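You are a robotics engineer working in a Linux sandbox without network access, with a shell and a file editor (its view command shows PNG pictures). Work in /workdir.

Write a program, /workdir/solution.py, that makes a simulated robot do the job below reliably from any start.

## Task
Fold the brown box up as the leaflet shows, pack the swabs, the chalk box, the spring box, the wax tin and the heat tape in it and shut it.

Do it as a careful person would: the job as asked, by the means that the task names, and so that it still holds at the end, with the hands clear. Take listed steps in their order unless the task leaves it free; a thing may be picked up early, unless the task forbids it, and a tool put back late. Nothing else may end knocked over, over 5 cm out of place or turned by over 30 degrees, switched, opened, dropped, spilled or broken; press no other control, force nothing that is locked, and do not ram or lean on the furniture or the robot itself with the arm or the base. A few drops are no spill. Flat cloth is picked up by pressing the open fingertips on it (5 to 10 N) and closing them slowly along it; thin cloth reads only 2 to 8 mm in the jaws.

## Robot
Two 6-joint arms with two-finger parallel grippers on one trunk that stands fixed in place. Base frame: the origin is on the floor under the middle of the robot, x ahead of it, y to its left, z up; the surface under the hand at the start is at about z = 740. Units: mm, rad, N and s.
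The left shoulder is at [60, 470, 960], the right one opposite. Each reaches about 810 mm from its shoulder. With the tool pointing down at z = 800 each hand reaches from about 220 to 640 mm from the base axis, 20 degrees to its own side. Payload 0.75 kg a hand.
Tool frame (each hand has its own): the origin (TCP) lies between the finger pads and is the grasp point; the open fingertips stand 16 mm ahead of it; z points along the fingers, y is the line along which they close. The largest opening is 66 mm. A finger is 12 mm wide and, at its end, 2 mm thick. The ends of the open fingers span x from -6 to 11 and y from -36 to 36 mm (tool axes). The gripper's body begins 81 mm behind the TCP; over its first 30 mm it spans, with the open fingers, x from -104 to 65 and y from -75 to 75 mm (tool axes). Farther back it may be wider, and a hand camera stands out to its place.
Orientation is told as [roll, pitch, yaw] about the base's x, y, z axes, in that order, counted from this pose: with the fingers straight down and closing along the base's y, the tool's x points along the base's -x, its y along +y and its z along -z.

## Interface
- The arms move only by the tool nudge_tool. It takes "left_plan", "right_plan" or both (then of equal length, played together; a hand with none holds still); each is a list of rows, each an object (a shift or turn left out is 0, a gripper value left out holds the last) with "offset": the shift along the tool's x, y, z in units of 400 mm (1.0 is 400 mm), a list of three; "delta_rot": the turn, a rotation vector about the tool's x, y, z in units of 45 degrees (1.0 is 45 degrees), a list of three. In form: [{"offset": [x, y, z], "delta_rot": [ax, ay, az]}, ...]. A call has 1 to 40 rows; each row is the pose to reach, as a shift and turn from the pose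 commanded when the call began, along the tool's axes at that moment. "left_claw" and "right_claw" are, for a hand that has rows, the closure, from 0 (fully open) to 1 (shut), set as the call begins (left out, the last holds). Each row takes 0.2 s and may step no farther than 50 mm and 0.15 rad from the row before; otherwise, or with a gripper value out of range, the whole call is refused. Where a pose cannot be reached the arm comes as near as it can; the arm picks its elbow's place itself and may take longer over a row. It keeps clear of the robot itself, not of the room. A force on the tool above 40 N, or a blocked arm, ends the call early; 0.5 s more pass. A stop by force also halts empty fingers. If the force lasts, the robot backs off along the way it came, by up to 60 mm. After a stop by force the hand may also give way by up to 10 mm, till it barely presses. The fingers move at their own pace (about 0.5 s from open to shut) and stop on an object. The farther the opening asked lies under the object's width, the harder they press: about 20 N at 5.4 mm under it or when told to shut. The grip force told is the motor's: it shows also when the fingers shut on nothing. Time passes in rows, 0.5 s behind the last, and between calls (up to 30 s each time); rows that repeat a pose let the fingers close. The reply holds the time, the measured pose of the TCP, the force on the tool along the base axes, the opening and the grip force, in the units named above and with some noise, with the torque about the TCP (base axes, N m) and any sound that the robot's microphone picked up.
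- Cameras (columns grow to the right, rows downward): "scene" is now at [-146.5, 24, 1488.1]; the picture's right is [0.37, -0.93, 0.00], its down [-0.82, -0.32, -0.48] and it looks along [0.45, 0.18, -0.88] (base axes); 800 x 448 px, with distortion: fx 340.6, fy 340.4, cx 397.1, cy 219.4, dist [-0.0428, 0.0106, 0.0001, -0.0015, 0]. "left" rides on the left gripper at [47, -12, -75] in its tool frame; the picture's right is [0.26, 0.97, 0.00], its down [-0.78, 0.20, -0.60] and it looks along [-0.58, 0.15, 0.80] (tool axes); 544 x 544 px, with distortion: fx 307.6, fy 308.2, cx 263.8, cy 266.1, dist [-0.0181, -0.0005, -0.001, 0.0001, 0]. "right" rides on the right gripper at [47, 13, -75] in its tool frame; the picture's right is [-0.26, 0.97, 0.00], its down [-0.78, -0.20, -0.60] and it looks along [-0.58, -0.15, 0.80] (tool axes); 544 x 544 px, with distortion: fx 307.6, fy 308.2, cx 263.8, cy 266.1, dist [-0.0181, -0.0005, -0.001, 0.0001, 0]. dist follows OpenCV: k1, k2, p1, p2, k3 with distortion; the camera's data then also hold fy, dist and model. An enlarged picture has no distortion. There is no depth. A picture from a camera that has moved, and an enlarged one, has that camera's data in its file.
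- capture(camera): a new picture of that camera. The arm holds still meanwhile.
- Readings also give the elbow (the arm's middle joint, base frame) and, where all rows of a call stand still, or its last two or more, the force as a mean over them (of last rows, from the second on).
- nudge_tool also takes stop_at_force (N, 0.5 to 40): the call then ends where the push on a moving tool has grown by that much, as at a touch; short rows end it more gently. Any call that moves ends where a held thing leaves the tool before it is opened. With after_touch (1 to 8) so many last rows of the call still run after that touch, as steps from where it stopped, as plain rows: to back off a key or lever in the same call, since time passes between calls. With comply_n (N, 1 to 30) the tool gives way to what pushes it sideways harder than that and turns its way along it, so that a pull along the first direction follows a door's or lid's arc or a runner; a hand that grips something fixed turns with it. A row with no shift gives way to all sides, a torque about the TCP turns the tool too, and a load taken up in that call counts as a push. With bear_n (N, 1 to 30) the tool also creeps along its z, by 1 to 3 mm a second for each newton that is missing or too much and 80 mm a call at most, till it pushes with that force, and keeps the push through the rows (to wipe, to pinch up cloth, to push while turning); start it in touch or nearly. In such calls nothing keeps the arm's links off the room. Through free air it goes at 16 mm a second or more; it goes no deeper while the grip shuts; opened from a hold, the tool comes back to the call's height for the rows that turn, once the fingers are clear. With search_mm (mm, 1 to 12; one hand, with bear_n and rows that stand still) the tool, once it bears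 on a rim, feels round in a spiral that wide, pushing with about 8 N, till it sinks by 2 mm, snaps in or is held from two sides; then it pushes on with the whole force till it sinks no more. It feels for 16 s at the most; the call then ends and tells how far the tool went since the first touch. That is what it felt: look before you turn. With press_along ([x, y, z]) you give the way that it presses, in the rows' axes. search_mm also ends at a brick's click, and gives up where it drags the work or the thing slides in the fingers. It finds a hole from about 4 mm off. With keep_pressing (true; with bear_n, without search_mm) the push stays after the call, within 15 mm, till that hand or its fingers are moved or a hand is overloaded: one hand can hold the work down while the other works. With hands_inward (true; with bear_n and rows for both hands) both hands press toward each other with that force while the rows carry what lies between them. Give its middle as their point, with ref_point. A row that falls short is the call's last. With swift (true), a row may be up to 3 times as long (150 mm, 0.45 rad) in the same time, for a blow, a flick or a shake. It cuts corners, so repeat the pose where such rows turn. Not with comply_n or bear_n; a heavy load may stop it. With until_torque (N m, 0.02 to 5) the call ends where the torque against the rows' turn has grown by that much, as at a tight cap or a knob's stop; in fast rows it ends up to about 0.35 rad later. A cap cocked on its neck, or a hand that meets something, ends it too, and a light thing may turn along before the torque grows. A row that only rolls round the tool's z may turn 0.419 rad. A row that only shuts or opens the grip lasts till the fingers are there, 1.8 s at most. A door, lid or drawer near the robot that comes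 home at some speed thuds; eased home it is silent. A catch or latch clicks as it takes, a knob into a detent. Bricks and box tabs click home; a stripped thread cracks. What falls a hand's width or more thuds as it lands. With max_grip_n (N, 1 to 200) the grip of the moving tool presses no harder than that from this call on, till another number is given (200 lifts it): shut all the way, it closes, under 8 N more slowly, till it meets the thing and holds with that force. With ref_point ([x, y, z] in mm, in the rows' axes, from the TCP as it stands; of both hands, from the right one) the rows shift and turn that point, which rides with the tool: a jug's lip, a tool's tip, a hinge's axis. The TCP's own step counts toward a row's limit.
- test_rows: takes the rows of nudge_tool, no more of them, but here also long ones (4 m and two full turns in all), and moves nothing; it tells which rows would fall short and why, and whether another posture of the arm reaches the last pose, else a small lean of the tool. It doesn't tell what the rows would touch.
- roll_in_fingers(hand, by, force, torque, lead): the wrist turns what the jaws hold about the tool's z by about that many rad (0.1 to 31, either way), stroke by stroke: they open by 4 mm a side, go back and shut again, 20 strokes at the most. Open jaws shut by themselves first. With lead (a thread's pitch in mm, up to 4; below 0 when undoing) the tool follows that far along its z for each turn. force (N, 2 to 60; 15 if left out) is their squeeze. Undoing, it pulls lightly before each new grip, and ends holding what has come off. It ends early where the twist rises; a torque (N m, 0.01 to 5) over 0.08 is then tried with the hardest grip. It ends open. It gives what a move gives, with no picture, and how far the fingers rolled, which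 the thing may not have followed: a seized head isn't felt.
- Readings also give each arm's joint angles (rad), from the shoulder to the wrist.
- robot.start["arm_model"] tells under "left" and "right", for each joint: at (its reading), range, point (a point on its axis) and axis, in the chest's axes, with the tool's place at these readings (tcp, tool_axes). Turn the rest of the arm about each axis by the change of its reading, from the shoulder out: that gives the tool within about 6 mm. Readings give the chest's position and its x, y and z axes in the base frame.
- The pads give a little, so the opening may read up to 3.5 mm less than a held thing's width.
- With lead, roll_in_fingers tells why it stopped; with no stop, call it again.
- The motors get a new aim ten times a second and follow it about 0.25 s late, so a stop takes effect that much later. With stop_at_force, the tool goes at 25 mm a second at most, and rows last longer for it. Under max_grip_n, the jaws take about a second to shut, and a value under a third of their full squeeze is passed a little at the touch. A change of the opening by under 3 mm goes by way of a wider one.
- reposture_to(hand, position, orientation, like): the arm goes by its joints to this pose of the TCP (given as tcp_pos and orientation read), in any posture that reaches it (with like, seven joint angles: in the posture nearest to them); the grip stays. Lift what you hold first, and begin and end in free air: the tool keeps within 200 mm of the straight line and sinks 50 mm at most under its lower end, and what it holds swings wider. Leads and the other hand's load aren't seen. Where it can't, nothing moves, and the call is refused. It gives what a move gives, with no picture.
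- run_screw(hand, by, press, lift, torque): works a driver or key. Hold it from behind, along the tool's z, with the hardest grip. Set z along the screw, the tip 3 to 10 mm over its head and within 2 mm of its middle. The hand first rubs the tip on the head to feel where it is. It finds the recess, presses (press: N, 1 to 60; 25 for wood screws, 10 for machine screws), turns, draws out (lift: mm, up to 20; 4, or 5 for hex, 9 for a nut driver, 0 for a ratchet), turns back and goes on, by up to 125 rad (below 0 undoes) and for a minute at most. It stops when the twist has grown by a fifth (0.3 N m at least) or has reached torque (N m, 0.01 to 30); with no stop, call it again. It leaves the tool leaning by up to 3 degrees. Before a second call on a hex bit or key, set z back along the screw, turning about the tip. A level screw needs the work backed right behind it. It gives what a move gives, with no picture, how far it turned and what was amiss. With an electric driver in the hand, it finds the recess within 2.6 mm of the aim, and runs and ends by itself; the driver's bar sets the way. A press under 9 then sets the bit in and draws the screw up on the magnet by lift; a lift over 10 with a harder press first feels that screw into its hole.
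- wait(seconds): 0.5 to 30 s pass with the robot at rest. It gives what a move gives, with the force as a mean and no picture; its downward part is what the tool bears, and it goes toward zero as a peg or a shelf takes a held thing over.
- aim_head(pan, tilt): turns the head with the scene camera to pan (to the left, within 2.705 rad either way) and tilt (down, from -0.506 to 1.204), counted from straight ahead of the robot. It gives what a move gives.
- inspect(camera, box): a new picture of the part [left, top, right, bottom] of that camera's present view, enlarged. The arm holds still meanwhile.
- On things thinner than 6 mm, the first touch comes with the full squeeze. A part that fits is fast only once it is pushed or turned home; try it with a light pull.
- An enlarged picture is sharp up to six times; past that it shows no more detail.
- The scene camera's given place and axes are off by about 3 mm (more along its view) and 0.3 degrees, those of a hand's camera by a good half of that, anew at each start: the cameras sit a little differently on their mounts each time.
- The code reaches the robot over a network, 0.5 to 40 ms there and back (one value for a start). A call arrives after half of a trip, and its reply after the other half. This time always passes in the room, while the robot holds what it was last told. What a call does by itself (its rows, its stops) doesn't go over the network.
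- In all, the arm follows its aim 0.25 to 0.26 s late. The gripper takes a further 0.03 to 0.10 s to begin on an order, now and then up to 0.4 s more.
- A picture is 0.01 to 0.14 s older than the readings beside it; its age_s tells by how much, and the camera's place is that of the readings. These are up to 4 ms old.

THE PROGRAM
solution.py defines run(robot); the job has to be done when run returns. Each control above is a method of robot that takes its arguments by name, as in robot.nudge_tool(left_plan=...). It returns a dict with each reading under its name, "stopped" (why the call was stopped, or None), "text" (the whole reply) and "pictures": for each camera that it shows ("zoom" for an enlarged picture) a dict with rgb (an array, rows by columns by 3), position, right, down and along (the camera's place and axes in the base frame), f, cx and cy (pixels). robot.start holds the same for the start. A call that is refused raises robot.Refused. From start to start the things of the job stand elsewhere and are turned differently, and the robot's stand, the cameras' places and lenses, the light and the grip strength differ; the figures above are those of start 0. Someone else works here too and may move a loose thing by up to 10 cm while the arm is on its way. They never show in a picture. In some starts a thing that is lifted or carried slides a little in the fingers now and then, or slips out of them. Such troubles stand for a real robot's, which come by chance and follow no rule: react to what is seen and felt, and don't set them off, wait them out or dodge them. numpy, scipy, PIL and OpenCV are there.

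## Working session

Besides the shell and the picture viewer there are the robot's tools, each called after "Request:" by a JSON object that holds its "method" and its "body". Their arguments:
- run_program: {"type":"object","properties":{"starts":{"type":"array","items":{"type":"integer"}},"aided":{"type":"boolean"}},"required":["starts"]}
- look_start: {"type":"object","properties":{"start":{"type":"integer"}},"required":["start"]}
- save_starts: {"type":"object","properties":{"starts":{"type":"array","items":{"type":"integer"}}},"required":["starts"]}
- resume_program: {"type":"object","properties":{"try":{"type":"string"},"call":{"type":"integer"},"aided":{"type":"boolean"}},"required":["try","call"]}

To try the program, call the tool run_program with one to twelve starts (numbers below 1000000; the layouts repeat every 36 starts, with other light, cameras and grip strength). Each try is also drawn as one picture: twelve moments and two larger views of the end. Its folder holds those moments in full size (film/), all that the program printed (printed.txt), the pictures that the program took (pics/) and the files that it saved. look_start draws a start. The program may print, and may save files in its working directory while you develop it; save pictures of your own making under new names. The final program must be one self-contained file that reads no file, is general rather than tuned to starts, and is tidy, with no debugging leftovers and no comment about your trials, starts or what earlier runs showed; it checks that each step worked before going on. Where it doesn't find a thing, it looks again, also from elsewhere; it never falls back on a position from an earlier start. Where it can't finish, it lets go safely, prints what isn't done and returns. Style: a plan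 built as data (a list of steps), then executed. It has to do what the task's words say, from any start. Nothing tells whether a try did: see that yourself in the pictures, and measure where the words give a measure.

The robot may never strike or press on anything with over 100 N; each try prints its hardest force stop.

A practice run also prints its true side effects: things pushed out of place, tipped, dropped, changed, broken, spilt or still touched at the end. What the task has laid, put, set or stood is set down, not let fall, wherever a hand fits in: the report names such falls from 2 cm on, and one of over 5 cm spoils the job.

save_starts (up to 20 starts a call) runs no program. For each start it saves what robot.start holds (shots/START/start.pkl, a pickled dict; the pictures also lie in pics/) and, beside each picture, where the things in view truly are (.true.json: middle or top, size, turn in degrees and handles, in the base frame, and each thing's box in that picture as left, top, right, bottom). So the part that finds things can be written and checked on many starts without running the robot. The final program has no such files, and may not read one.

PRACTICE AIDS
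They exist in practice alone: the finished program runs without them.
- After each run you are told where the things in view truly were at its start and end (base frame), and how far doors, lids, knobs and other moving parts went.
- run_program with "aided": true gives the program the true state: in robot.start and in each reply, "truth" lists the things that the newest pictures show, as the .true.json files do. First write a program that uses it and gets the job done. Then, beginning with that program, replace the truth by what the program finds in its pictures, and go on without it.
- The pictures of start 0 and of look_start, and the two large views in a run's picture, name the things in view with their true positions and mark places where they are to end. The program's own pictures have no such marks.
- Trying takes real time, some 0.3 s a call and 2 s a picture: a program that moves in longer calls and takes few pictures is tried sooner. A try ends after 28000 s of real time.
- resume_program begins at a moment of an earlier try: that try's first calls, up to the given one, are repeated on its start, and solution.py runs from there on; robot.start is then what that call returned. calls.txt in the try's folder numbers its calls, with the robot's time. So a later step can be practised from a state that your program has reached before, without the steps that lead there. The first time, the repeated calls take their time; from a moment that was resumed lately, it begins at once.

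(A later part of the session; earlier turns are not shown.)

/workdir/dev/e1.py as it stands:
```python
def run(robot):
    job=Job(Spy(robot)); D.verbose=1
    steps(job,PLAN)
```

View /tmp/a.jpg

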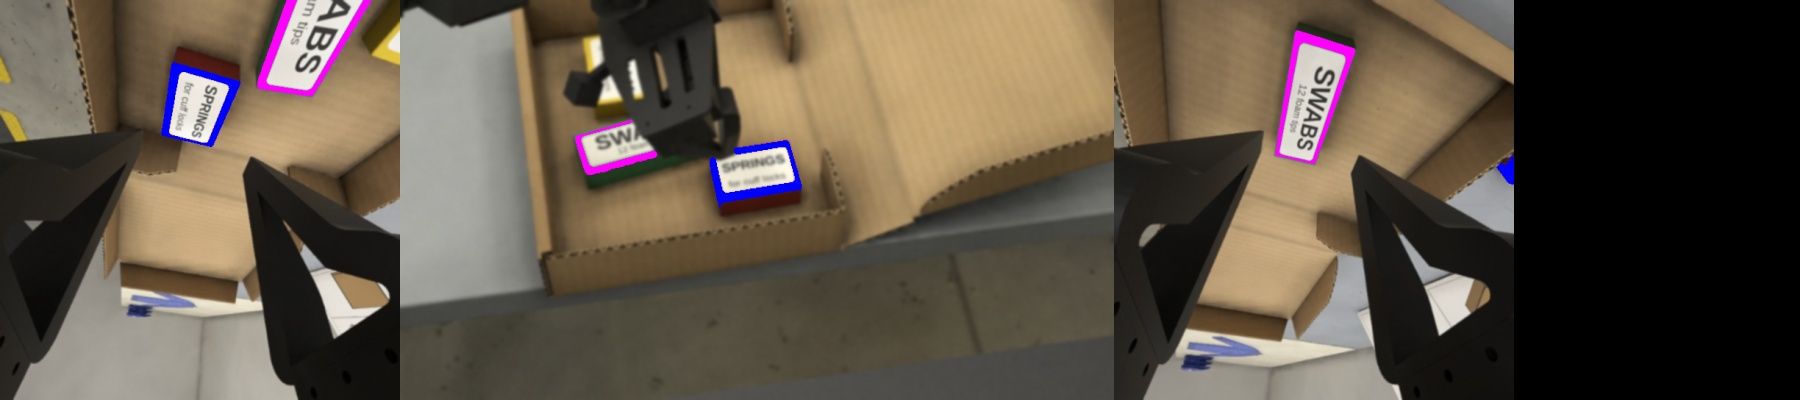

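```bash
cd /workdir && wc -l src/*.py dev/hooks.py dev/e1.py && cat src/s1_kin.py src/s2_arm.py
```

```text
  129 src/s1_kin.py
  324 src/s2_arm.py
  277 src/s3_vision.py
  175 src/s4_job.py
  298 src/s5_fold.py
  140 src/s6_lid.py
  312 src/s7_things.py
   74 src/s8_plan.py
  102 dev/hooks.py
    3 dev/e1.py
 1834 total
"""Folds the mailer box, packs the five things into it and shuts it (units: mm, degrees, N, s)."""
import re
from collections import namedtuple
from contextlib import suppress

import cv2
import numpy as np
from scipy.ndimage import map_coordinates
from scipy.optimize import least_squares
from scipy.spatial import cKDTree
from scipy.spatial.transform import Rotation

TABLE = 740.0
X, Y, Z = np.eye(3)


class Failed(Exception):
    """A step did not have the effect that it should have."""


class Unreachable(Failed):
    """No posture of the arm gives the pose."""


def check(holds, complaint):
    if not holds:
        raise Failed(complaint)


# ---------------------------------------------------------------- geometry

def sind(a):
    return np.sin(np.radians(a))


def cosd(a):
    return np.cos(np.radians(a))


def norm(v):
    return float(np.linalg.norm(v))


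def unit(v):
    return np.asarray(v, float) / norm(v)


def wrap(angle, period=360):
    return (angle + period / 2) % period - period / 2


def exp_rot(vector):
    return cv2.Rodrigues(np.asarray(vector, float))[0]


def log_rot(matrix):
    return Rotation.from_matrix(matrix).as_rotvec()


def turn(axis, degrees):
    return exp_rot(np.radians(degrees) * np.asarray(axis, float))


def frame(z, y):
    """Tool axes with the fingers along z that close along (about) y."""
    z = unit(z)
    x = unit(np.cross(y, z))
    return np.array([x, np.cross(z, x), z]).T


# ---------------------------------------------------------------- kinematics (joints in rad)

SIDE = {'left': -1, 'right': 1}
SHOULDER = {'left': np.array([60., 470, 960]), 'right': np.array([60., -470, 960])}
UPPER_ARM, FOREARM, HAND = np.array([60., 0, 300]), 300.0, 199.7
JOINT_LOW = np.array([-0.9, -1.815, 0.3, -3.054, -1.8326, -3.054])
JOINT_HIGH = np.array([1.6, 1.2217, 3.0, 3.054, 2.199, 3.054])
LINK_MASSES = [(1, (20.7, 0, 226.5), 0.79), (2, (0, 0, 105.7), 0.32), (3, (0, 0, -48.7), 0.41),
               (4, (0, 0, 46.7), 0.115), (5, (-20, 0, 110), 0.6)]
FINGERS_DOWN = np.diag([-1., 1, -1])


def links(hand, q):
    """For each joint a point on its axis, the axis, and the axes of the link behind it."""
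    point, rot, out = SHOULDER[hand], np.eye(3), []
    roll = SIDE[hand] * Z
    for angle, axis, link in zip(q, (roll, Y, Y, roll, Y, roll), (0 * Z, 0 * Z, UPPER_ARM, FOREARM * Z, 0 * Z, 0 * Z)):
        point = point + rot @ link
        rot = rot @ exp_rot(axis * angle)
        out.append((point, rot @ axis, rot))
    return [np.array(part) for part in zip(*out)]


def forward(hand, q):
    points, _, rots = links(hand, q)
    return points[5] + rots[5][:, 2] * HAND, rots[5]


def jacobian(hand, q, lever=0 * Z):
    """Jacobian of the point that lies at `lever` (tool axes) from the TCP."""
    points, axes, rots = links(hand, q)
    return np.vstack([np.cross(axes, points[5] + rots[5] @ (HAND * Z + lever) - points).T, axes.T])


def inverse(hand, tcp, rot):
    """The elbow-up posture with little forearm roll that reaches the pose, or None."""
    wrist = tcp - rot[:, 2] * HAND - SHOULDER[hand]
    far, upper, side = norm(wrist), norm(UPPER_ARM), SIDE[hand]
    if not 50 < far < upper + FOREARM - 0.5:
        return None
    waist, kink = np.arctan2(wrist[1], wrist[0]), np.arctan2(UPPER_ARM[0], UPPER_ARM[2])
    lean = np.arctan2(norm(wrist[:2]), wrist[2]) - np.arccos((upper**2 + far**2 - FOREARM**2) / (2 * upper * far))
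    bend = np.pi - np.arccos((upper**2 + FOREARM**2 - far**2) / (2 * upper * FOREARM))
    m = (exp_rot(Z * waist) @ exp_rot(Y * (lean + bend))).T @ rot
    flip = 1 if m[0, 2] > -0.3 * abs(m[1, 2]) else -1
    q = np.array([side * waist, lean - kink, bend + kink, side * np.arctan2(flip * m[1, 2], flip * m[0, 2]),
                  flip * np.arccos(np.clip(m[2, 2], -1, 1)), side * np.arctan2(flip * m[2, 1], -flip * m[2, 0])])
    return q if np.all(q >= JOINT_LOW) and np.all(q <= JOINT_HIGH) else None


def gravity_torque(hand, q):
    points, axes, rots = links(hand, q)
    torque = np.zeros(6)
    for k, centre, mass in LINK_MASSES:
        arm = points[k] + rots[k] @ centre - points[:k + 1]
        torque[:k + 1] += (np.cross(arm, -9.81e-3 * mass * Z) * axes[:k + 1]).sum(1)
    return torque


# ---------------------------------------------------------------- moving

FINGERTIPS = np.array([3.8, 0, 15.3])                    # middle of the fingers' ends, tool axes
OPEN = 66.0
GIVE = np.radians([0.9, 0.22, 0.25, 0.5, 0.6, 1.1])      # how far a joint yields to 1 N m from outside
SAG = np.radians([0, 0.175, 0.14, 0.6, 0.7, 0.5])        # ... and to 1 N m of the arm's weight
LAG = np.radians([0.1, 0.25, 0.22, 0.2, 0.26, 0.25])     # how far friction leaves it behind
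LAG_BY_LOAD = np.radians([0, 0.09, 0.1, 0, 0, 0])
ROW_TIME = 0.2


def block(*spans):
    """Points that fill a block."""
    return np.stack(np.meshgrid(*[np.linspace(a, b, 2 + int((b - a) / 22)) for a, b in spans]), -1).reshape(-1, 3)


HULL = np.vstack([block((-1, 9), (-35, 35), (-5, 15)), block((-20, 20), (-52, 52), (-60, -25)),
                  block((-33, 22), (-75, 75), (-108, -80)), block((-110, -35), (-25, 25), (-135, -92)),
                  block((40, 65), (-25, 25), (-92, -70)), block((-35, 35), (-35, 35), (-230, -120))])


def room_around(points):
    """The least distance of the points from the robot's base plate and from the leaflet."""
    x, y, z = points.T
    return min(np.maximum(x - 192, z - 845).min(), np.maximum(615 + 0.3 * (z - TABLE) - x, y - 110).min())


def eased(postures, times):
    """Resamples a joint path to rows that speed up and slow down gently."""
    count = int(np.ceil(times[-1] / ROW_TIME + 2.6))
    k = np.arange(count)
    speed = np.minimum(1, np.minimum((k + 1) / 2, ((count - k) / 4.2) ** 1.5))
    when = np.cumsum(speed) / speed.sum() * times[-1]
    return list(np.array([np.interp(when, times, joint) for joint in np.transpose(postures)]).T)


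class Arm:
    """One soft arm.  Poses are those of the working point, which lies at `point` from the fingertips."""

    def __init__(self, rig, name, reply):
        self.rig, self.name = rig, name
        self.offsets, self.tips = np.zeros(6), FINGERTIPS
        self.camera = CAMERA_PLACE[name], CAMERA_AXES[name]
        self.point, self.push, self.load = np.zeros(3), np.zeros(3), None
        self.heading, self.run, self.bias, self.trim = np.zeros(6), np.zeros(6), np.zeros((2, 6)), np.zeros(6)
        self.read(reply)
        self.lose_aim()
        self.give_up_aim()

    def read(self, reply):
        q = np.array(reply[self.name + '_joint angles'])[[0, 1, 3, 4, 5, 6]]
        told = Rotation.from_euler('xyz', reply[self.name + '_orientation']).as_matrix() @ FINGERS_DOWN
        # The angles are rounded more coarsely than the pose, so the pose refines them.
        tcp, rot = forward(self.name, q)
        weights = np.r_[8, 8, 8, 1500, 1500, 1500]
        gap = np.r_[reply[self.name + '_tcp_pos'] - tcp, log_rot(told @ rot.T)] * weights
        slope = jacobian(self.name, q) * weights[:, None]
        self.q = q + np.linalg.solve(slope.T @ slope + 1500**2 * np.eye(6), slope.T @ gap)
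        self.force, self.width = np.array(reply[self.name + '_force']), reply[self.name + '_width']
        load = jacobian(self.name, q).T @ np.r_[self.force / 1000, reply[self.name + '_torque']]
        self.strain = -GIVE * load - SAG * gravity_torque(self.name, q)

    def lose_aim(self):
        """After a stop the robot aims at the pose of that moment; the motors' strain tells about where that was."""
        self.sent, self.lost = forward(self.name, self.q + self.strain), True

    def give_up_aim(self):
        self.goal, self.order = self.q, self.q + self.strain
        self.heading, self.push, self.trim = np.zeros(6), np.zeros(3), np.zeros(6)

    def regain_aim(self):
        """Makes the robot's aim known again; only in free air."""
        tcp, rot = self.sent = forward(self.name, self.order)
        angles = Rotation.from_matrix(rot @ FINGERS_DOWN).as_euler('xyz')
        self.rig.call('reposture_to', hand=self.name, position=tcp.tolist(), orientation=angles.tolist(),
                      like=np.insert(self.order, 2, 0).tolist())
        self.lost = False

    def work_with(self, y=0.0, z=0.0):
        self.point = np.array([0, y, z], float)

    def pose_at(self, q):
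        tcp, rot = forward(self.name, q + self.offsets)
        return tcp + rot @ (self.tips + self.point), rot

    @property
    def pose(self):
        return self.pose_at(self.q)

    @property
    def aim(self):
        return self.pose_at(self.goal)

    def hull_at(self, q):
        tcp, rot = forward(self.name, q + self.offsets)
        return tcp + (np.vstack([HULL, self.load.outline]) if self.load else HULL) @ rot.T

    def camera_at(self, q):
        tcp, rot = forward(self.name, q + self.offsets)
        return tcp + rot @ self.camera[0], rot @ self.camera[1]

    def posture(self, place, rot):
        q = inverse(self.name, place - rot @ (self.tips + self.point), rot)
        if q is None or np.any(q - self.offsets < JOINT_LOW) or np.any(q - self.offsets > JOINT_HIGH):
            return None
        return q - self.offsets

    def _posture_near(self, place, rot, last):
        """The next posture along a path; damped, so that the forearm does not spin at a straight wrist."""
        weights, q = np.r_[1, 1, 1, 60, 60, 60], last
        for _ in range(3):
            now, axes = self.pose_at(q)
            slope = jacobian(self.name, q + self.offsets, self.tips + self.point) * weights[:, None]
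            damping = np.diag([0.3, 0.3, 0.3, 0.1 + 150 * np.exp(-(q[4] / 0.3) ** 2), 0.1, 0.1])
            gap = np.r_[place - now, log_rot(rot @ axes.T)] * weights
            q = q + np.linalg.solve(slope.T @ slope + damping, slope.T @ gap - damping @ (q - last))
        if norm(gap[:3]) > 1 or np.any(q < JOINT_LOW) or np.any(q > JOINT_HIGH):
            raise Unreachable(f'the {self.name} hand cannot reach {np.round(place)}')
        return q

    def _order_for(self, q, push):
        """The angles to ask for, so that the arm comes to rest at q and pushes with `push`."""
        step, self.goal = q - self.goal, q
        self.run = np.where(step * self.run < 0, step, self.run + step)
        self.heading = np.clip(self.heading + step / np.radians(0.06), -1, 1)
        if max(norm(push), norm(self.push)) > 14:
            self.heading = np.zeros(6)
        weight, share = gravity_torque(self.name, q), (1 + self.heading) / 2
        load = jacobian(self.name, q, self.tips + self.point)[:3].T @ push / 1000
        return (q - SAG * weight + self.heading * (LAG + LAG_BY_LOAD * np.abs(weight)) + GIVE * load
                + share * self.bias[1] + (1 - share) * self.bias[0] + self.trim)

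    def _play(self, path, width=None, push=None, grip=None):
        push, poses = self.push if push is None else np.asarray(push, float), []
        self.rig.busy = self
        for row, q in enumerate(path, 1):
            before = self.order
            self.order = self._order_for(q, self.push + (push - self.push) * min(1, row / min(3, len(path))))
            (a, rot_a), (b, rot_b) = forward(self.name, before), forward(self.name, self.order)
            parts = int(1 + max(norm(b - a) / 47, norm(log_rot(rot_a.T @ rot_b)) / 0.143))
            poses += [forward(self.name, before + (self.order - before) * k / parts) for k in range(1, parts + 1)]
        options = {} if grip is None else {'max_grip_n': grip}
        if width is not None:
            options[self.name + '_claw'] = float(np.clip(1 - width / OPEN, 0, 1))
        self._send(poses, **options)
        self.push = push

    def _send(self, poses, **options):
        """Plays poses of the TCP as rows.  Goes on where the jaws lose a thing: the caller checks their width."""
        while poses:
            (start, axes), rows = self.sent, []
            for tcp, rot in poses[:40]:
                if norm(log_rot(axes.T @ rot)) > 2.9:
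                    break
                self.sent = tcp, rot
                rows.append({'offset': (axes.T @ (tcp - start) / 400).tolist(),
                             'delta_rot': (log_rot(axes.T @ rot) / (np.pi / 4)).tolist()})
            stop = self.rig.call('nudge_tool', **{self.name + '_plan': rows}, **options)['stopped']
            poses, options = poses[len(rows) if not stop else self._restore(stop, len(poses)):], {}

    def _restore(self, stop, count):
        """Gives the other arm back the aim that a stop took from it; returns how many rows are done."""
        other = self.rig.other(self)
        other._send([forward(other.name, other.order)] * 2)
        row = re.search(r'row (\d+)', stop)
        return max(0, min(int(row[1]) if row else count, count) - 2)

    def _learn(self):
        """Learns from a move through free air how far each joint lags in each direction."""
        error = self.goal - self.q + self.trim
        for joint in np.flatnonzero((np.abs(self.run) > 0.03) & (np.abs(error) < 0.015) & (not self.lost)):
            self.bias[int(self.run[joint] > 0), joint] += 0.3 * error[joint]

    def move(self, *poses, speed=60, spin=30, **options):
        """Goes straight through the poses.  Options: width of the jaws, their grip, and the push to keep."""
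        postures, times = [self.goal], [0]
        start, axes = self.aim
        for place, rot in poses:
            shift, twist = place - start, log_rot(axes.T @ rot)
            parts = int(1 + max(norm(shift) / 8, np.degrees(norm(twist)) / 2.5))
            for k in range(1, parts + 1):
                postures.append(self._posture_near(start + shift * k / parts, axes @ exp_rot(twist * k / parts),
                                                   postures[-1]))
                times.append(times[-1] + max(norm(shift) / parts / speed, np.degrees(norm(twist)) / parts / spin,
                                             np.abs(postures[-1] - postures[-2]).max() / 0.8, 1e-4))
            start, axes = place, rot
        self._play(eased(postures, times), **options)

    def stay(self, **options):
        """Changes the jaws or the push without moving."""
        self._play([self.goal] * 2, **options)

    def _way_to(self, q):
        """Postures that lead to q, with the arm raised at the shoulder as far as it takes to keep clear."""
        obstacles, ways = cKDTree(self.rig.obstacles(self)), []

        def room(posture):
            hull = self.hull_at(posture)
            return min(obstacles.query(hull, distance_upper_bound=30)[0].min(), hull[:, 2].min() - TABLE,
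                       room_around(hull) + 15, 30)

        shares = np.linspace(0, 1, 17)
        for rise in np.arange(0, 0.5, 0.08):
            way = self.goal + np.outer(0.5 - cosd(180 * shares) / 2, q - self.goal)
            way[:, 1] -= rise * np.minimum(1, 1.5 * sind(180 * shares))
            rooms = [room(posture) for posture in way]
            if min(rooms) > min(rooms[0], rooms[-1]) - 4:
                return way
            ways.append((min(rooms), way))
        return max(ways, key=lambda option: option[0])[1]

    def swing(self, q, **options):
        """Goes to a posture by the joints, through free air."""
        if self.lost:
            self.regain_aim()
        way = self._way_to(q)
        poses = [forward(self.name, posture) for posture in way]
        times = [max(norm(b[0] - a[0]) / 220, norm(log_rot(a[1].T @ b[1])) / 0.68, np.abs(step).max() / 0.8, 1e-4)
                 for a, b, step in zip(poses, poses[1:], np.diff(way, axis=0))]
        self.trim = np.zeros(6)
        self._play(eased(way, np.cumsum([0] + times)), push=0 * Z, **options)
        self._learn()

    def travel(self, place, rot, **options):
        q = self.posture(place, rot)
        if q is None:
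            raise Unreachable(f'the {self.name} hand cannot reach {np.round(place)}')
        self.swing(q, **options)

    def approach(self, *poses, **options):
        """Like move, but through free air and to the millimetre."""
        self.move(*poses, **options)
        self._learn()
        self.settle()

    def settle(self):
        """Makes up for what the arm has stayed short or gone too far."""
        for _ in range(2):
            if norm(self.pose[0] - self.aim[0]) < 1.5 or norm(self.force) > 25:
                break
            error = np.clip(self.goal - self.q, -0.015, 0.015)
            back = (error * self.heading <= 0) & (np.abs(error) > 0.002)
            self.heading = np.where(back, np.sign(error), self.heading)
            self.trim = np.where(back, -0.6 * error, self.trim + 0.7 * error)
            self.stay()

    def press(self, place, rot, force):
        """Sets the working point down at the place and pushes down on it."""
        self.approach((place + 4 * Z, rot), speed=45)
        self.move((place - Z, rot), speed=15, push=-force * Z)
        self.accept_place()
        if not force - 3 < self.force[2] < force + 6:
            self.stay(push=self.push - Z * np.clip(force - self.force[2], 0, 8))

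    def accept_place(self):
        """Takes the place where the working point has been stopped as its aim."""
        self.goal = self._posture_near(self.pose[0], self.aim[1], self.goal)

    def shift(self, by, **options):
        place, rot = self.aim
        self.move((place + by, rot), **options)

    def draw_back(self):
        """Stops pushing, lets go of card and draws the hand back along its fingers."""
        self.work_with()
        self.goal = self.q
        self.stay(push=0 * Z)
        if 1 < self.width < 30 and not self.load:
            self.stay(width=OPEN, grip=200)
        with suppress(Unreachable):
            self.shift(10 * Z - 60 * self.aim[1][:, 2], grip=200)


class Rig:
    """The robot: two arms and the cameras."""

    def __init__(self, robot):
        self.robot, self.sounds = robot, ''
        self.left, self.right = self.arms = [Arm(self, name, robot.start) for name in ('left', 'right')]
        self.head_error, self.busy = np.zeros(6), self.right

    def other(self, arm):
        return self.left if arm is self.right else self.right

    def call(self, control, **arguments):
        try:
            reply = getattr(self.robot, control)(**arguments)
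        except self.robot.Refused as refusal:
            raise Failed(f'{control} was refused: {refusal}') from None
        if 'left_tcp_pos' in reply:
            self.sounds += ' '.join(re.findall('heard:(.*)', reply['text']))
            for arm in self.arms:
                arm.read(reply)
            stop = reply['stopped'] or ('out of reach' if 'out of reach' in reply['text'] else None)
            for arm in self.arms if stop else ():
                arm.lose_aim()
            if stop and 'left the tool' not in stop:
                for arm in self.arms:
                    arm.give_up_aim()
                raise Failed(f'a move ended early: {stop}')
        return reply

    def wait(self, seconds):
        self.call('wait', seconds=seconds)

    def look(self, arm=None, part=None):
        """A View from the arm's camera or else the head's; `part` of the picture is enlarged."""
        camera = arm.name if arm else 'scene'
        if part is None:
            picture = self.call('capture', camera=camera)['pictures'][camera]
        else:
            picture = self.call('inspect', camera=camera, box=[int(v) for v in part])['pictures']['zoom']
        view = View(picture, camera, arm.q if arm else None)
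        self.place_camera(view)
        return view

    def place_camera(self, view):
        if view.camera == 'scene':
            view.place = view.given[0] + self.head_error[:3]
            view.axes = exp_rot(np.radians(self.head_error[3:])) @ view.given[1]
        else:
            view.place, view.axes = getattr(self, view.camera).camera_at(view.joints)
```

```bash
cd /workdir && cat src/s3_vision.py
```

```text
# ---------------------------------------------------------------- the box

CARD = 3.0


def _panels():
    """Name -> (parent, point on the crease, direction away from it, outline) on the flat blank.

    The origin is the middle of the floor, y points to the front wall and x to the far side.
    """
    def mirrored(*half):
        return list(half) + [(-x, y) for x, y in half[::-1]]

    panels = {
        'floor': (None, (0, 0), (0, 1), mirrored((106.5, -96.6), (106.5, 96.6))),
        'front wall': ('floor', (0, 96.6), (0, 1), mirrored((108, 96.6), (108, 144.6))),
        'wall top': ('front wall', (0, 144.6), (0, 1), mirrored((104, 144.6), (103.6, 151.4))),
        'inner wall': ('wall top', (0, 151.4), (0, 1), mirrored((103.6, 151.4), (101, 196.7))),
        'back wall': ('floor', (0, -96.6), (0, -1), mirrored((106.5, -96.6), (106.5, -144.8))),
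        'lid': ('back wall', (0, -144.8), (0, -1), mirrored((103, -144.8), (103, -327.5))),
        'flap': ('lid', (0, -327.5), (0, -1), mirrored((97.5, -327.5), (86, -367)))}
    for side, s in (('near', -1), ('far', 1)):
        for name, parent, point, away, outline in (
                ('side', 'floor', (106.5, 0), (1, 0), [(106.5, -93.7), (154.7, -93.7), (154.7, 93.7), (106.5, 93.7)]),
                ('front ear', side + ' side', (131, 93.2), (0, 1),
                 [(110, 93.2), (153, 93.2), (153, 133), (143, 152.5), (110, 152.5)]),
                ('back ear', side + ' side', (131, -93.2), (0, -1),
                 [(110, -93.2), (153, -93.2), (153, -129), (143, -149), (110, -149)]),
                ('tab', 'inner wall', (59, 196.7), (0, 1), [(41, 196), (77, 196), (75, 199.7), (43, 199.7)]),
                ('wing', 'lid', (103, -250), (1, 0), [(103, -151), (110, -153), (120, -160), (130, -171.5),
                                                      (136, -181.5), (142, -195), (142, -305.5), (103, -321)])):
            flip = np.array([s, 1])
            panels[f'{side} {name}'] = (parent, point * flip, away * flip, outline * flip)
    return {name: (parent, np.r_[point, CARD / 2], np.r_[away, 0.], np.array(outline, float))
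            for name, (parent, point, away, outline) in panels.items()}


def _rims():
    """Points along the rims of both faces of all panels: panel number, place and tangent."""
    rows = []
    for number, (_, _, _, outline) in enumerate(PANELS.values()):
        for a, b in zip(outline, np.roll(outline, -1, 0)):
            for t in np.linspace(0.002, 0.998, 2 + int(norm(b - a) / 4)):
                rows += [(number, np.r_[a + (b - a) * t, z], np.r_[unit(b - a), 0]) for z in (0, CARD)]
    return [np.array(part) for part in zip(*rows)]


PANELS = _panels()
RIM_PANEL, RIM_POINT, RIM_TANGENT = _rims()


class Box:
    """The place of the box (x, y, yaw) and the angles of its creases."""

    def __init__(self, pose, angles=None):
        self.pose = np.array(pose, float)
        self.angles = dict(angles or dict.fromkeys(PANELS, 0.0))

    @property
    def rot(self):
        return turn(Z, self.pose[2])

    def at(self, x, y, z=0.0):
        return np.r_[self.pose[:2], TABLE] + self.rot @ np.array([x, y, z], float)

    def bent(self, name, angle):
        return Box(self.pose, {**self.angles, name: angle})

    def frames(self):
        """For each panel the rotation and shift that take the flat blank to the base frame."""
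        out = {None: (self.rot, self.at(0, 0))}
        for name, (parent, point, away, _) in PANELS.items():
            rot, shift = out[parent]
            bent = rot @ turn((away[1], -away[0], 0), self.angles[name])
            out[name] = bent, shift + (rot - bent) @ point
        del out[None]
        return out

    def rims(self, pick=slice(None), step=0.0):
        rots, shifts = (np.array(part)[RIM_PANEL[pick]] for part in zip(*self.frames().values()))
        return np.einsum('nij,nj->ni', rots, RIM_POINT[pick] + step * RIM_TANGENT[pick]) + shifts

    def surface(self):
        """Points all over the panels."""
        rims = self.rims()
        middles = np.array([rims[RIM_PANEL == panel].mean(0) for panel in range(len(PANELS))])[RIM_PANEL]
        return np.vstack([rims[1::2]] + [(rims + share * (middles - rims))[1::6] for share in (0.3, 0.6, 0.9)])


# ---------------------------------------------------------------- seeing

CAMERA_PLACE = {'left': np.array([47.2, -12.4, -75.2]), 'right': np.array([47.2, 12.4, -76.0])}
CAMERA_AXES = {'left': exp_rot(np.radians([-31.16, -23.97, 72.43])),
               'right': exp_rot(np.radians([-25.69, -33.36, 100.79]))}


class View:
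    """A picture without lens distortion, with its camera's place and the card and table in it."""

    def __init__(self, picture, camera, joints=None):
        self.camera, self.joints = camera, joints
        self.given = np.array(picture['position']), np.array([picture[k] for k in ('right', 'down', 'along')]).T
        self.place, self.axes = self.given
        self.f, self.centre = picture['f'], np.array([picture['cx'], picture['cy']])
        rgb = np.asarray(picture['rgb'], np.float32)
        if picture.get('dist') is not None:
            lens, ideal = (np.array([[self.f, 0, self.centre[0]], [0, fy, self.centre[1]], [0, 0, 1]])
                           for fy in (picture.get('fy', self.f), self.f))
            rgb = cv2.undistort(rgb, lens, np.array(picture['dist'], float), None, ideal)
        self.rgb = cv2.GaussianBlur(rgb, (0, 0), max(0.8, self.f / 900))
        self._sort_colours()
        self.edges, self.normals = self._card_edges()
        self.cuts = self._cut_edges()

    def _sort_colours(self):
        """Gives colours as they differ from the table's, and tells card from table by their warmth."""
        logs = np.log(self.rgb + 8)
        colours = np.dstack([logs @ (1, 0, -1), logs @ (-0.5, 1, -0.5), self.rgb.mean(-1)]).astype(np.float32)
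        pixels = np.argwhere(colours[::3, ::3, 2] > 75) * 3
        x, y, _ = self.on_plane(pixels[:, ::-1], TABLE).T
        samples = colours[tuple(pixels[(x > 260) & (x < 640) & (y > -600) & (y < 260)].T)]
        samples = samples[np.abs(samples[:, 1] - 0.1 * samples[:, 0]) < 0.1]
        table, contrast = np.array([0, 0, 160]), 0.42
        for _ in range(4):
            warmer = samples[:, 0] > table[0] + contrast / 2
            if np.sum(~warmer) > 60:
                table = np.median(samples[~warmer], axis=0)
            if np.sum(warmer) > 60:
                contrast = np.clip(np.median(samples[warmer, 0]) - table[0], 0.28, 0.56)
        self.warm, self.green = colours[..., 0] - table[0], colours[..., 1] - table[1]
        self.light, self.level = colours[..., 2] / table[2], contrast / 2
        self.card = ((self.warm * np.clip(self.light / 0.8, 0.67, 1) > self.level) & (self.warm < 0.9)
                     & (self.light > 0.22) & (np.abs(self.green - 0.13 * self.warm) < 0.09))
        self.table = (np.abs(self.warm) < self.level) & (np.abs(self.green) < 0.09) & (self.light > 0.5)

    def _card_edges(self):
        """Points where card borders on the table, and the directions there that lead off the card."""
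        over, points = self.warm - self.level, []
        for a, b, step in ((over[:-1], over[1:], (0, 1)), (over[:, :-1], over[:, 1:], (1, 0))):
            crossing = a * b < 0
            points.append(np.argwhere(crossing)[:, ::-1] + np.outer(a[crossing] / (a - b)[crossing], step))
        points = np.vstack(points)
        slope = np.gradient(cv2.GaussianBlur(over, (0, 0), 1.5))
        normals = -np.array([map_coordinates(s, points.T[::-1], order=1) for s in slope[::-1]]).T
        normals /= np.linalg.norm(normals, axis=1, keepdims=True) + 1e-9
        keep, reach = np.ones(len(points), bool), max(1, self.f / 700)
        for mask, offset in ((self.card, -2.5), (self.card, -4), (self.table, 3.5), (self.table, 6)):
            keep &= map_coordinates(mask, (points + offset * reach * normals).T[::-1], order=0)
        keep = np.flatnonzero(keep)
        keep = keep[::1 + len(keep) // 1200]
        return points[keep], normals[keep]

    def _cut_edges(self):
        """How much each pixel looks like a cut edge of the card, which shows as a thin dark line."""
        size = (2 * int(max(self.f, 1000) / 230) + 1,) * 2
        dark = 1 - self.light / (cv2.morphologyEx(self.light, cv2.MORPH_CLOSE, np.ones(size)) + 1e-3)
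        brown = cv2.erode(self.warm, np.ones((5, 5))) > 1.3 * self.level
        return cv2.GaussianBlur(np.clip(dark, 0, 0.25) * brown, (0, 0), size[0] / 6)

    def project(self, points):
        local = (np.asarray(points, float) - self.place) @ self.axes
        return self.centre + self.f * local[..., :2] / np.maximum(local[..., 2:], 1e-3)

    def on_plane(self, pixels, z):
        """Where the rays through the pixels meet the level z."""
        pixels = np.atleast_2d(pixels)
        rays = np.c_[(pixels - self.centre) / self.f, np.ones(len(pixels))] @ self.axes.T
        return self.place + rays * ((z - self.place[2]) / np.minimum(rays[:, 2:], -1e-3))

    def from_above(self, layers, cells, z):
        """Layers of the picture at the places `cells` (rows by columns by x, y) on the level z."""
        pixels = self.project(np.dstack([cells, np.full(cells.shape[:2], z)]))
        return cv2.remap(layers.astype(np.float32), np.clip(pixels, -9, 9999).astype(np.float32), None, cv2.INTER_LINEAR)

    def silhouette(self, box):
        """The rim points on the outline of the box: their numbers, pixels and outward normals."""
        points = box.rims()
        ahead = (points - self.place) @ self.axes[:, 2] > 20
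        pixels = self.project(points)
        normals = (self.project(box.rims(step=0.1)) - pixels)[:, ::-1] * (1, -1)
        normals /= np.linalg.norm(normals, axis=1, keepdims=True) + 1e-12
        near = np.flatnonzero(ahead & np.all((pixels > -60) & (pixels < np.add(self.card.shape[::-1], 60)), 1))
        numbers, normals = np.r_[near, near], np.vstack([normals[near], -normals[near]])
        for panel in range(len(PANELS)):
            own = pixels[ahead & (RIM_PANEL == panel)].astype(np.float32)
            if len(own) > 2:
                hull = cv2.approxPolyDP(cv2.convexHull(own), 0.05, True)[:, 0].astype(float)
                sides = (np.roll(hull, -1, 0) - hull)[:, ::-1] * (1, -1)
                free = ((pixels[numbers] + 0.25 * normals) @ sides.T > (hull * sides).sum(1)).any(1)
                numbers, normals = numbers[free], normals[free]
        return numbers, pixels[numbers], normals

    def matches(self, box, reach):
        """Pairs the seen edges with the outline: rim numbers, seen pixels and normals."""
        numbers, pixels, normals = self.silhouette(box)
        if not len(numbers) or not len(self.edges):
            return numbers[:0], pixels[:0], normals[:0]
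        gap = 2 * self.f / norm(box.at(0, 0)[2] - self.place[2])
        weight = 2 * (reach + gap)
        distance, nearest = cKDTree(np.c_[pixels, weight * normals]).query(np.c_[self.edges, weight * self.normals])
        good = distance < 2.5 * reach + gap
        return numbers[nearest[good]], self.edges[good], normals[nearest[good]]

    def votes(self, box, panels=tuple(PANELS)):
        """How many points on the outline of these panels the picture bears out, and how many it belies."""
        numbers, pixels, normals = self.silhouette(box)
        own = np.isin(RIM_PANEL[numbers], [list(PANELS).index(name) for name in panels])
        reach = 4 * max(1, self.f / 600) * normals[own]
        inside, outside = (pixels[own] - reach).T[::-1], (pixels[own] + reach).T[::-1]
        card_in, table_in, card_out, table_out = (map_coordinates(mask, where, order=0)
                                                  for where in (inside, outside) for mask in (self.card, self.table))
        covered = map_coordinates(cv2.dilate(self.mask(box), np.ones((3, 3))), outside, order=0) > 0
        return np.array([np.sum(card_in & table_out), np.sum(table_in | card_out & ~covered)])

    def likeness(self, box):
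        """How much more card than table the box covers, and how well its rims lie on cut edges (about in mm2)."""
        mask, scale = self.mask(box) > 0, (self.place[2] - TABLE) / self.f
        cuts = map_coordinates(self.cuts, self.project(box.rims()).T[::-1], order=1)
        return (int(self.card[mask].sum()) - int(self.table[mask].sum())) * scale**2 + 60 * cuts.sum()

    def mask(self, box):
        mask, points = np.zeros(self.card.shape, np.uint8), box.rims()
        ahead = (points - self.place) @ self.axes[:, 2] > 20
        pixels = np.round(self.project(points[ahead])).astype(np.int32)
        for panel in np.unique(RIM_PANEL[ahead]):
            cv2.fillConvexPoly(mask, cv2.convexHull(pixels[RIM_PANEL[ahead] == panel]), 1)
        return mask


def fit_outline(views, model, spread, reaches):
    """Fits changes of parameters, each within about its `spread`, to the card's edges in the views.

    model(change) places the views' cameras and returns the Box.  `reaches` are the distances (in
    pixels of an unenlarged picture) over which edges are paired, round by round.
    """
    spread = np.asarray(spread, float)
    x = np.zeros(len(spread))
    zooms = [max(1, view.f / 600) for view in views]
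    for reach in reaches:
        box = model(x * spread)
        pairs = [view.matches(box, reach * zoom) for view, zoom in zip(views, zooms)]

        def errors(values):
            rims = model(values * spread).rims()
            return [((view.project(rims[numbers]) - seen) * normals).sum(1) / zoom
                    for view, zoom, (numbers, seen, normals) in zip(views, zooms, pairs)]

        error = np.concatenate(errors(x))
        slope = np.array([(np.concatenate(errors(x + 1e-3 * e)) - error) / 1e-3 for e in np.eye(len(x))]).T
        step = np.zeros(len(x))
        for _ in range(4):
            weights = 1 / (1 + (2 * (error + slope @ step) / reach) ** 2) / (4 * reach**2)
            stiffness = (slope.T * weights) @ slope + np.eye(len(x))
            step = -np.linalg.solve(stiffness, (slope.T * weights) @ error + x)
        x = x + step
    return x * spread


def search_box(view, box, yaws):
    """The pose on the whole table at which the box's shadow-picture best covers the card in the view."""
    cell, corner, half = 4.0, np.array([-300., -1100]), 110
    grid = np.stack(np.meshgrid(np.arange(370), np.arange(450)), -1) * cell + corner
    evidence = view.from_above(1.0 * view.card - view.table, grid, TABLE + CARD)
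    evidence[grid[..., 0] < 235] = 0
    found = []
    for yaw in yaws:
        flat = view.on_plane(view.project(Box([*box.pose[:2], yaw], box.angles).rims()), TABLE + CARD)
        cells = np.round(((flat[:, :2] - box.pose[:2]) / cell + half) * 16).astype(np.int32)
        shape = np.zeros((2 * half + 1,) * 2, np.float32)
        for panel in range(len(PANELS)):
            cv2.fillConvexPoly(shape, cv2.convexHull(cells[RIM_PANEL == panel]), 1, shift=4)
        _, score, _, where = cv2.minMaxLoc(cv2.matchTemplate(evidence, shape, cv2.TM_CCORR))
        found.append((score / shape.sum(), *(corner + np.add(where, half) * cell), yaw))
    score, *pose = max(found)
    return score, np.array(pose)
```

```bash
cd /workdir && cat src/s4_job.py
```

```text
# ---------------------------------------------------------------- finding the box

PARKED = np.array([0.0, -0.15, 1.75, 0, 1.5, 0])
HEAD = {'pan': -0.15, 'tilt': 0.92}


def downward(yaw, lean=0.0, toward=0.0):
    """Tool axes with the fingers down, closing across `yaw`, and pointing `lean` degrees to the bearing `toward`."""
    return turn((sind(toward), -cosd(toward), 0), lean) @ turn(Z, yaw) @ FINGERS_DOWN


def bearing(arm, place):
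    way = place - SHOULDER[arm.name]
    return np.degrees(np.arctan2(way[1], way[0]))


def fingertip_error(arm, views):
    """How far (tool y and z) the open fingers' ends lie from where the arm's camera should see them."""
    light = np.percentile([view.rgb.mean(-1) for view in views], 70, axis=0)
    place, axes = arm.camera
    ends, steps = [], np.linspace(-5, 5, 101)
    for side in (-1, 1):
        ys = side * (OPEN / 2 - steps)
        local = (np.array([[FINGERTIPS + (x, y, 0) for x in (-1.5, 0, 1.5)] for y in ys]) - place) @ axes
        pixels = views[0].centre + views[0].f * local[..., :2] / local[..., 2:]
        profile = map_coordinates(light, pixels.T[::-1], order=1).mean(0)
        ends.append(ys[np.argmax(profile > (profile[:10].mean() + profile[-10:].mean()) / 2)])
    middle = FINGERTIPS + Y * np.mean(ends)
    return np.clip(place + (middle - place) * OPEN / (ends[1] - ends[0]) - FINGERTIPS, -5, 5) * (0, 1, 1)


class Job(Rig):
    """The robot and what it knows of the box."""

    def __init__(self, robot):
        super().__init__(robot)
        self.box = self.overview = self.table = None
        self.things = things_to_pack()

    @property
    def packing_pose(self):
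        """Where the left hand reaches all over the box."""
        inward = max(0, self.table[:, 0].min() - 285)
        return np.array([378 + inward, -38 + 0.6 * inward, 0])

    def obstacles(self, arm):
        """Points on all that the arm must keep clear of."""
        other = self.other(arm)
        return np.vstack([other.hull_at(other.q)] + ([self.box.surface()] if self.box else [])
                         + [thing.outline(z=thing.height) for thing in self.things.values() if thing.pose is not None])

    def park(self, arm):
        arm.work_with()
        if arm.pose[0][2] < TABLE + 110:
            arm.shift(Z * (TABLE + 130 - arm.pose[0][2]), speed=150, push=0 * Z)
        if np.abs(arm.goal - PARKED).max() > 0.05:
            arm.swing(PARKED)

    def close_up(self, points):
        """An enlarged picture of the points from the head."""
        pixels = self.overview.project(points)
        size = np.array(self.overview.card.shape[::-1])
        return self.look(part=np.r_[np.clip(pixels.min(0) - 14, 0, size - 40), np.clip(pixels.max(0) + 14, 40, size)])

    def track(self, arm=None, unsure=(), unknown=()):
        """Measures the box anew from the head and the arm's hand, and returns how far it has moved.

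        The angles of the panels in `unsure` are refined, those of the panels in `unknown` are searched for.
        """
        before = self.box
        views = [self.close_up(before.rims())] + ([self.look(arm)] if arm else [])
        box = self._fitted(before, views, unsure, unknown)
        good, bad = sum(view.votes(box) for view in views)
        if good < 60 + 2.5 * bad:
            moved = Box(search_box(self.look(), before, before.pose[2] + np.arange(-45, 46, 3))[1], before.angles)
            views[0] = self.close_up(np.vstack([before.rims(), moved.rims()]))
            box = max(before, box, self._fitted(moved, views, unsure, unknown),
                      key=lambda option: sum(view.votes(option) for view in views) @ (1, -1))
            good, bad = sum(view.votes(box) for view in views)
            check(good > 40 + 1.3 * bad, 'the box does not look as it should')
        self.box = box
        return float(np.linalg.norm(box.rims() - Box(before.pose, box.angles).rims(), axis=1).mean())

    def _fitted(self, box, views, unsure, unknown):
        for name in unknown:
            expected = box.angles[name]
            box = max((box.bent(name, angle) for angle in range(-78 if 'ear' in name else 0, 118, 3)),
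                      key=lambda bent: sum(view.likeness(bent) for view in views) - abs(bent.angles[name] - expected))
        unsure = (*unknown, *unsure)
        names = [name for name, angle in box.angles.items() if name in unsure or abs(angle) > 5]

        def model(change):
            self.place_camera(views[0])
            views[0].place = views[0].place + np.r_[change[3:5], 0]
            return Box(box.pose + change[:3], {**box.angles, **{n: box.angles[n] + c for n, c in zip(names, change[5:])}})

        spread = [15, 15, 5, 1.5, 1.5] + [25 if name in unsure else 2 for name in names]
        fitted = model(fit_outline(views, model, spread, (14, 10, 7, 5, 3, 2, 1.5, 1)))
        return Box(fitted.pose, {**box.angles, **{name: fitted.angles[name] for name in unsure}})

    def vantage(self, arm, height, yaw, lean, toward):
        """The posture with this height and attitude (counted from the arm's own bearing) that shows the blank best."""
        arm.work_with()
        outline = self.box.rims(self.overview.silhouette(self.box)[0])
        options = []
        for waist in SIDE[arm.name] * np.arange(-15, 66, 5):
            rot = downward(waist + yaw, lean, waist + toward)
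            for radius in range(300, 700, 25):
                place = SHOULDER[arm.name] * (1, 1, 0) + (radius * cosd(waist), radius * sind(waist), TABLE + height)
                body, q = place - 110 * rot[:, 2], arm.posture(place, rot)
                if q is not None and max(place[0], body[0]) < 510 and body[0] > (220 if body[2] > 950 else 300):
                    eye, axes = arm.camera_at(q)
                    x, y, z = ((outline - eye) @ axes).T
                    seen = (np.abs(x) < 0.8 * z) & (y > -0.8 * z) & (y < 0.2 * z - np.abs(x))
                    options.append((np.sum(z[seen] ** -0.7), tuple(q)))
        return np.array(max(options)[1])


def table_outline(view):
    """The outline of the part of the table top that the arms can reach."""
    cells = np.stack(np.meshgrid(np.arange(200, 760, 4), np.arange(-600, 500, 4)), -1)
    bare = view.from_above(view.table & (view.light > 0.62) | view.card, cells, TABLE) > 0.5
    _, blobs = cv2.connectedComponents(cv2.morphologyEx(bare.astype(np.uint8), cv2.MORPH_OPEN, np.ones((9, 9))))
    largest = 1 + np.argmax(np.bincount(blobs.ravel())[1:])
    return cv2.convexHull(cells[blobs == largest].astype(np.float32))[:, 0]


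def find_blank(job):
    """Looks over the table with both arms out of the way and finds the flat box."""
    for arm in job.arms:
        job.park(arm)
    job.call('aim_head', **HEAD)
    job.overview = job.look()
    score, pose = search_box(job.overview, Box((420, -200, 0)), range(-180, 180, 4))
    if score < 0.45:
        raise Failed('the flat box is not in view')
    job.box = Box(pose)
    view = job.close_up(job.box.rims())
    job.box = Box(pose + fit_outline([view], lambda change: Box(pose + change), (10, 10, 3), (8, 5, 3, 2, 1)))
    job.table = table_outline(job.overview)


def calibrate(job):
    """Measures the errors of the joint readings and cameras, with the flat box as the pattern."""
    find_blank(job)
    box, views = job.box, [job.close_up(job.box.rims())]
    for arm in job.arms:
        side = SIDE[arm.name]
        for height, yaw, lean, toward in ((150, 0, 50, 0), (110, 0, 10, 0), (120, 50, 25, 70), (130, 130, 25, 0),
                                          (240, 60, 5, 180), (130, -50, 20, -60)):
            arm.swing(job.vantage(arm, height, side * yaw, lean, side * toward), width=OPEN)
            arm.stay()
            views.append(job.look(arm))
        job.park(arm)

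    def model(change):
        job.head_error = change[3:9]
        for hand, own in zip(job.arms, change[9:].reshape(2, 4, 3)):
            hand.offsets = np.radians(own[:2].ravel())
            hand.camera = CAMERA_PLACE[hand.name] + own[2], exp_rot(np.radians(own[3])) @ CAMERA_AXES[hand.name]
        for each in views:
            job.place_camera(each)
        return Box(box.pose + change[:3])

    spread = [10, 10, 2] + [3] * 3 + [0.3] * 3 + ([2, 1, 1, 4, 3, 3] + [1.5, 1.5, 2] + [0.15] * 3) * 2
    job.box = model(fit_outline(views, model, spread, (20, 20, 14, 10, 7, 5, 3, 2, 1.5, 1, 1)))
    for arm in job.arms:
        own = [view for view in views if view.camera == arm.name]
        good, bad = sum(view.votes(job.box) for view in own)
        if good < 6 * bad:
            job.box = model(np.zeros(len(spread)))
            raise Failed(f'the pictures from the {arm.name} hand do not fit the flat box')
        arm.tips = FINGERTIPS + fingertip_error(arm, own)
```

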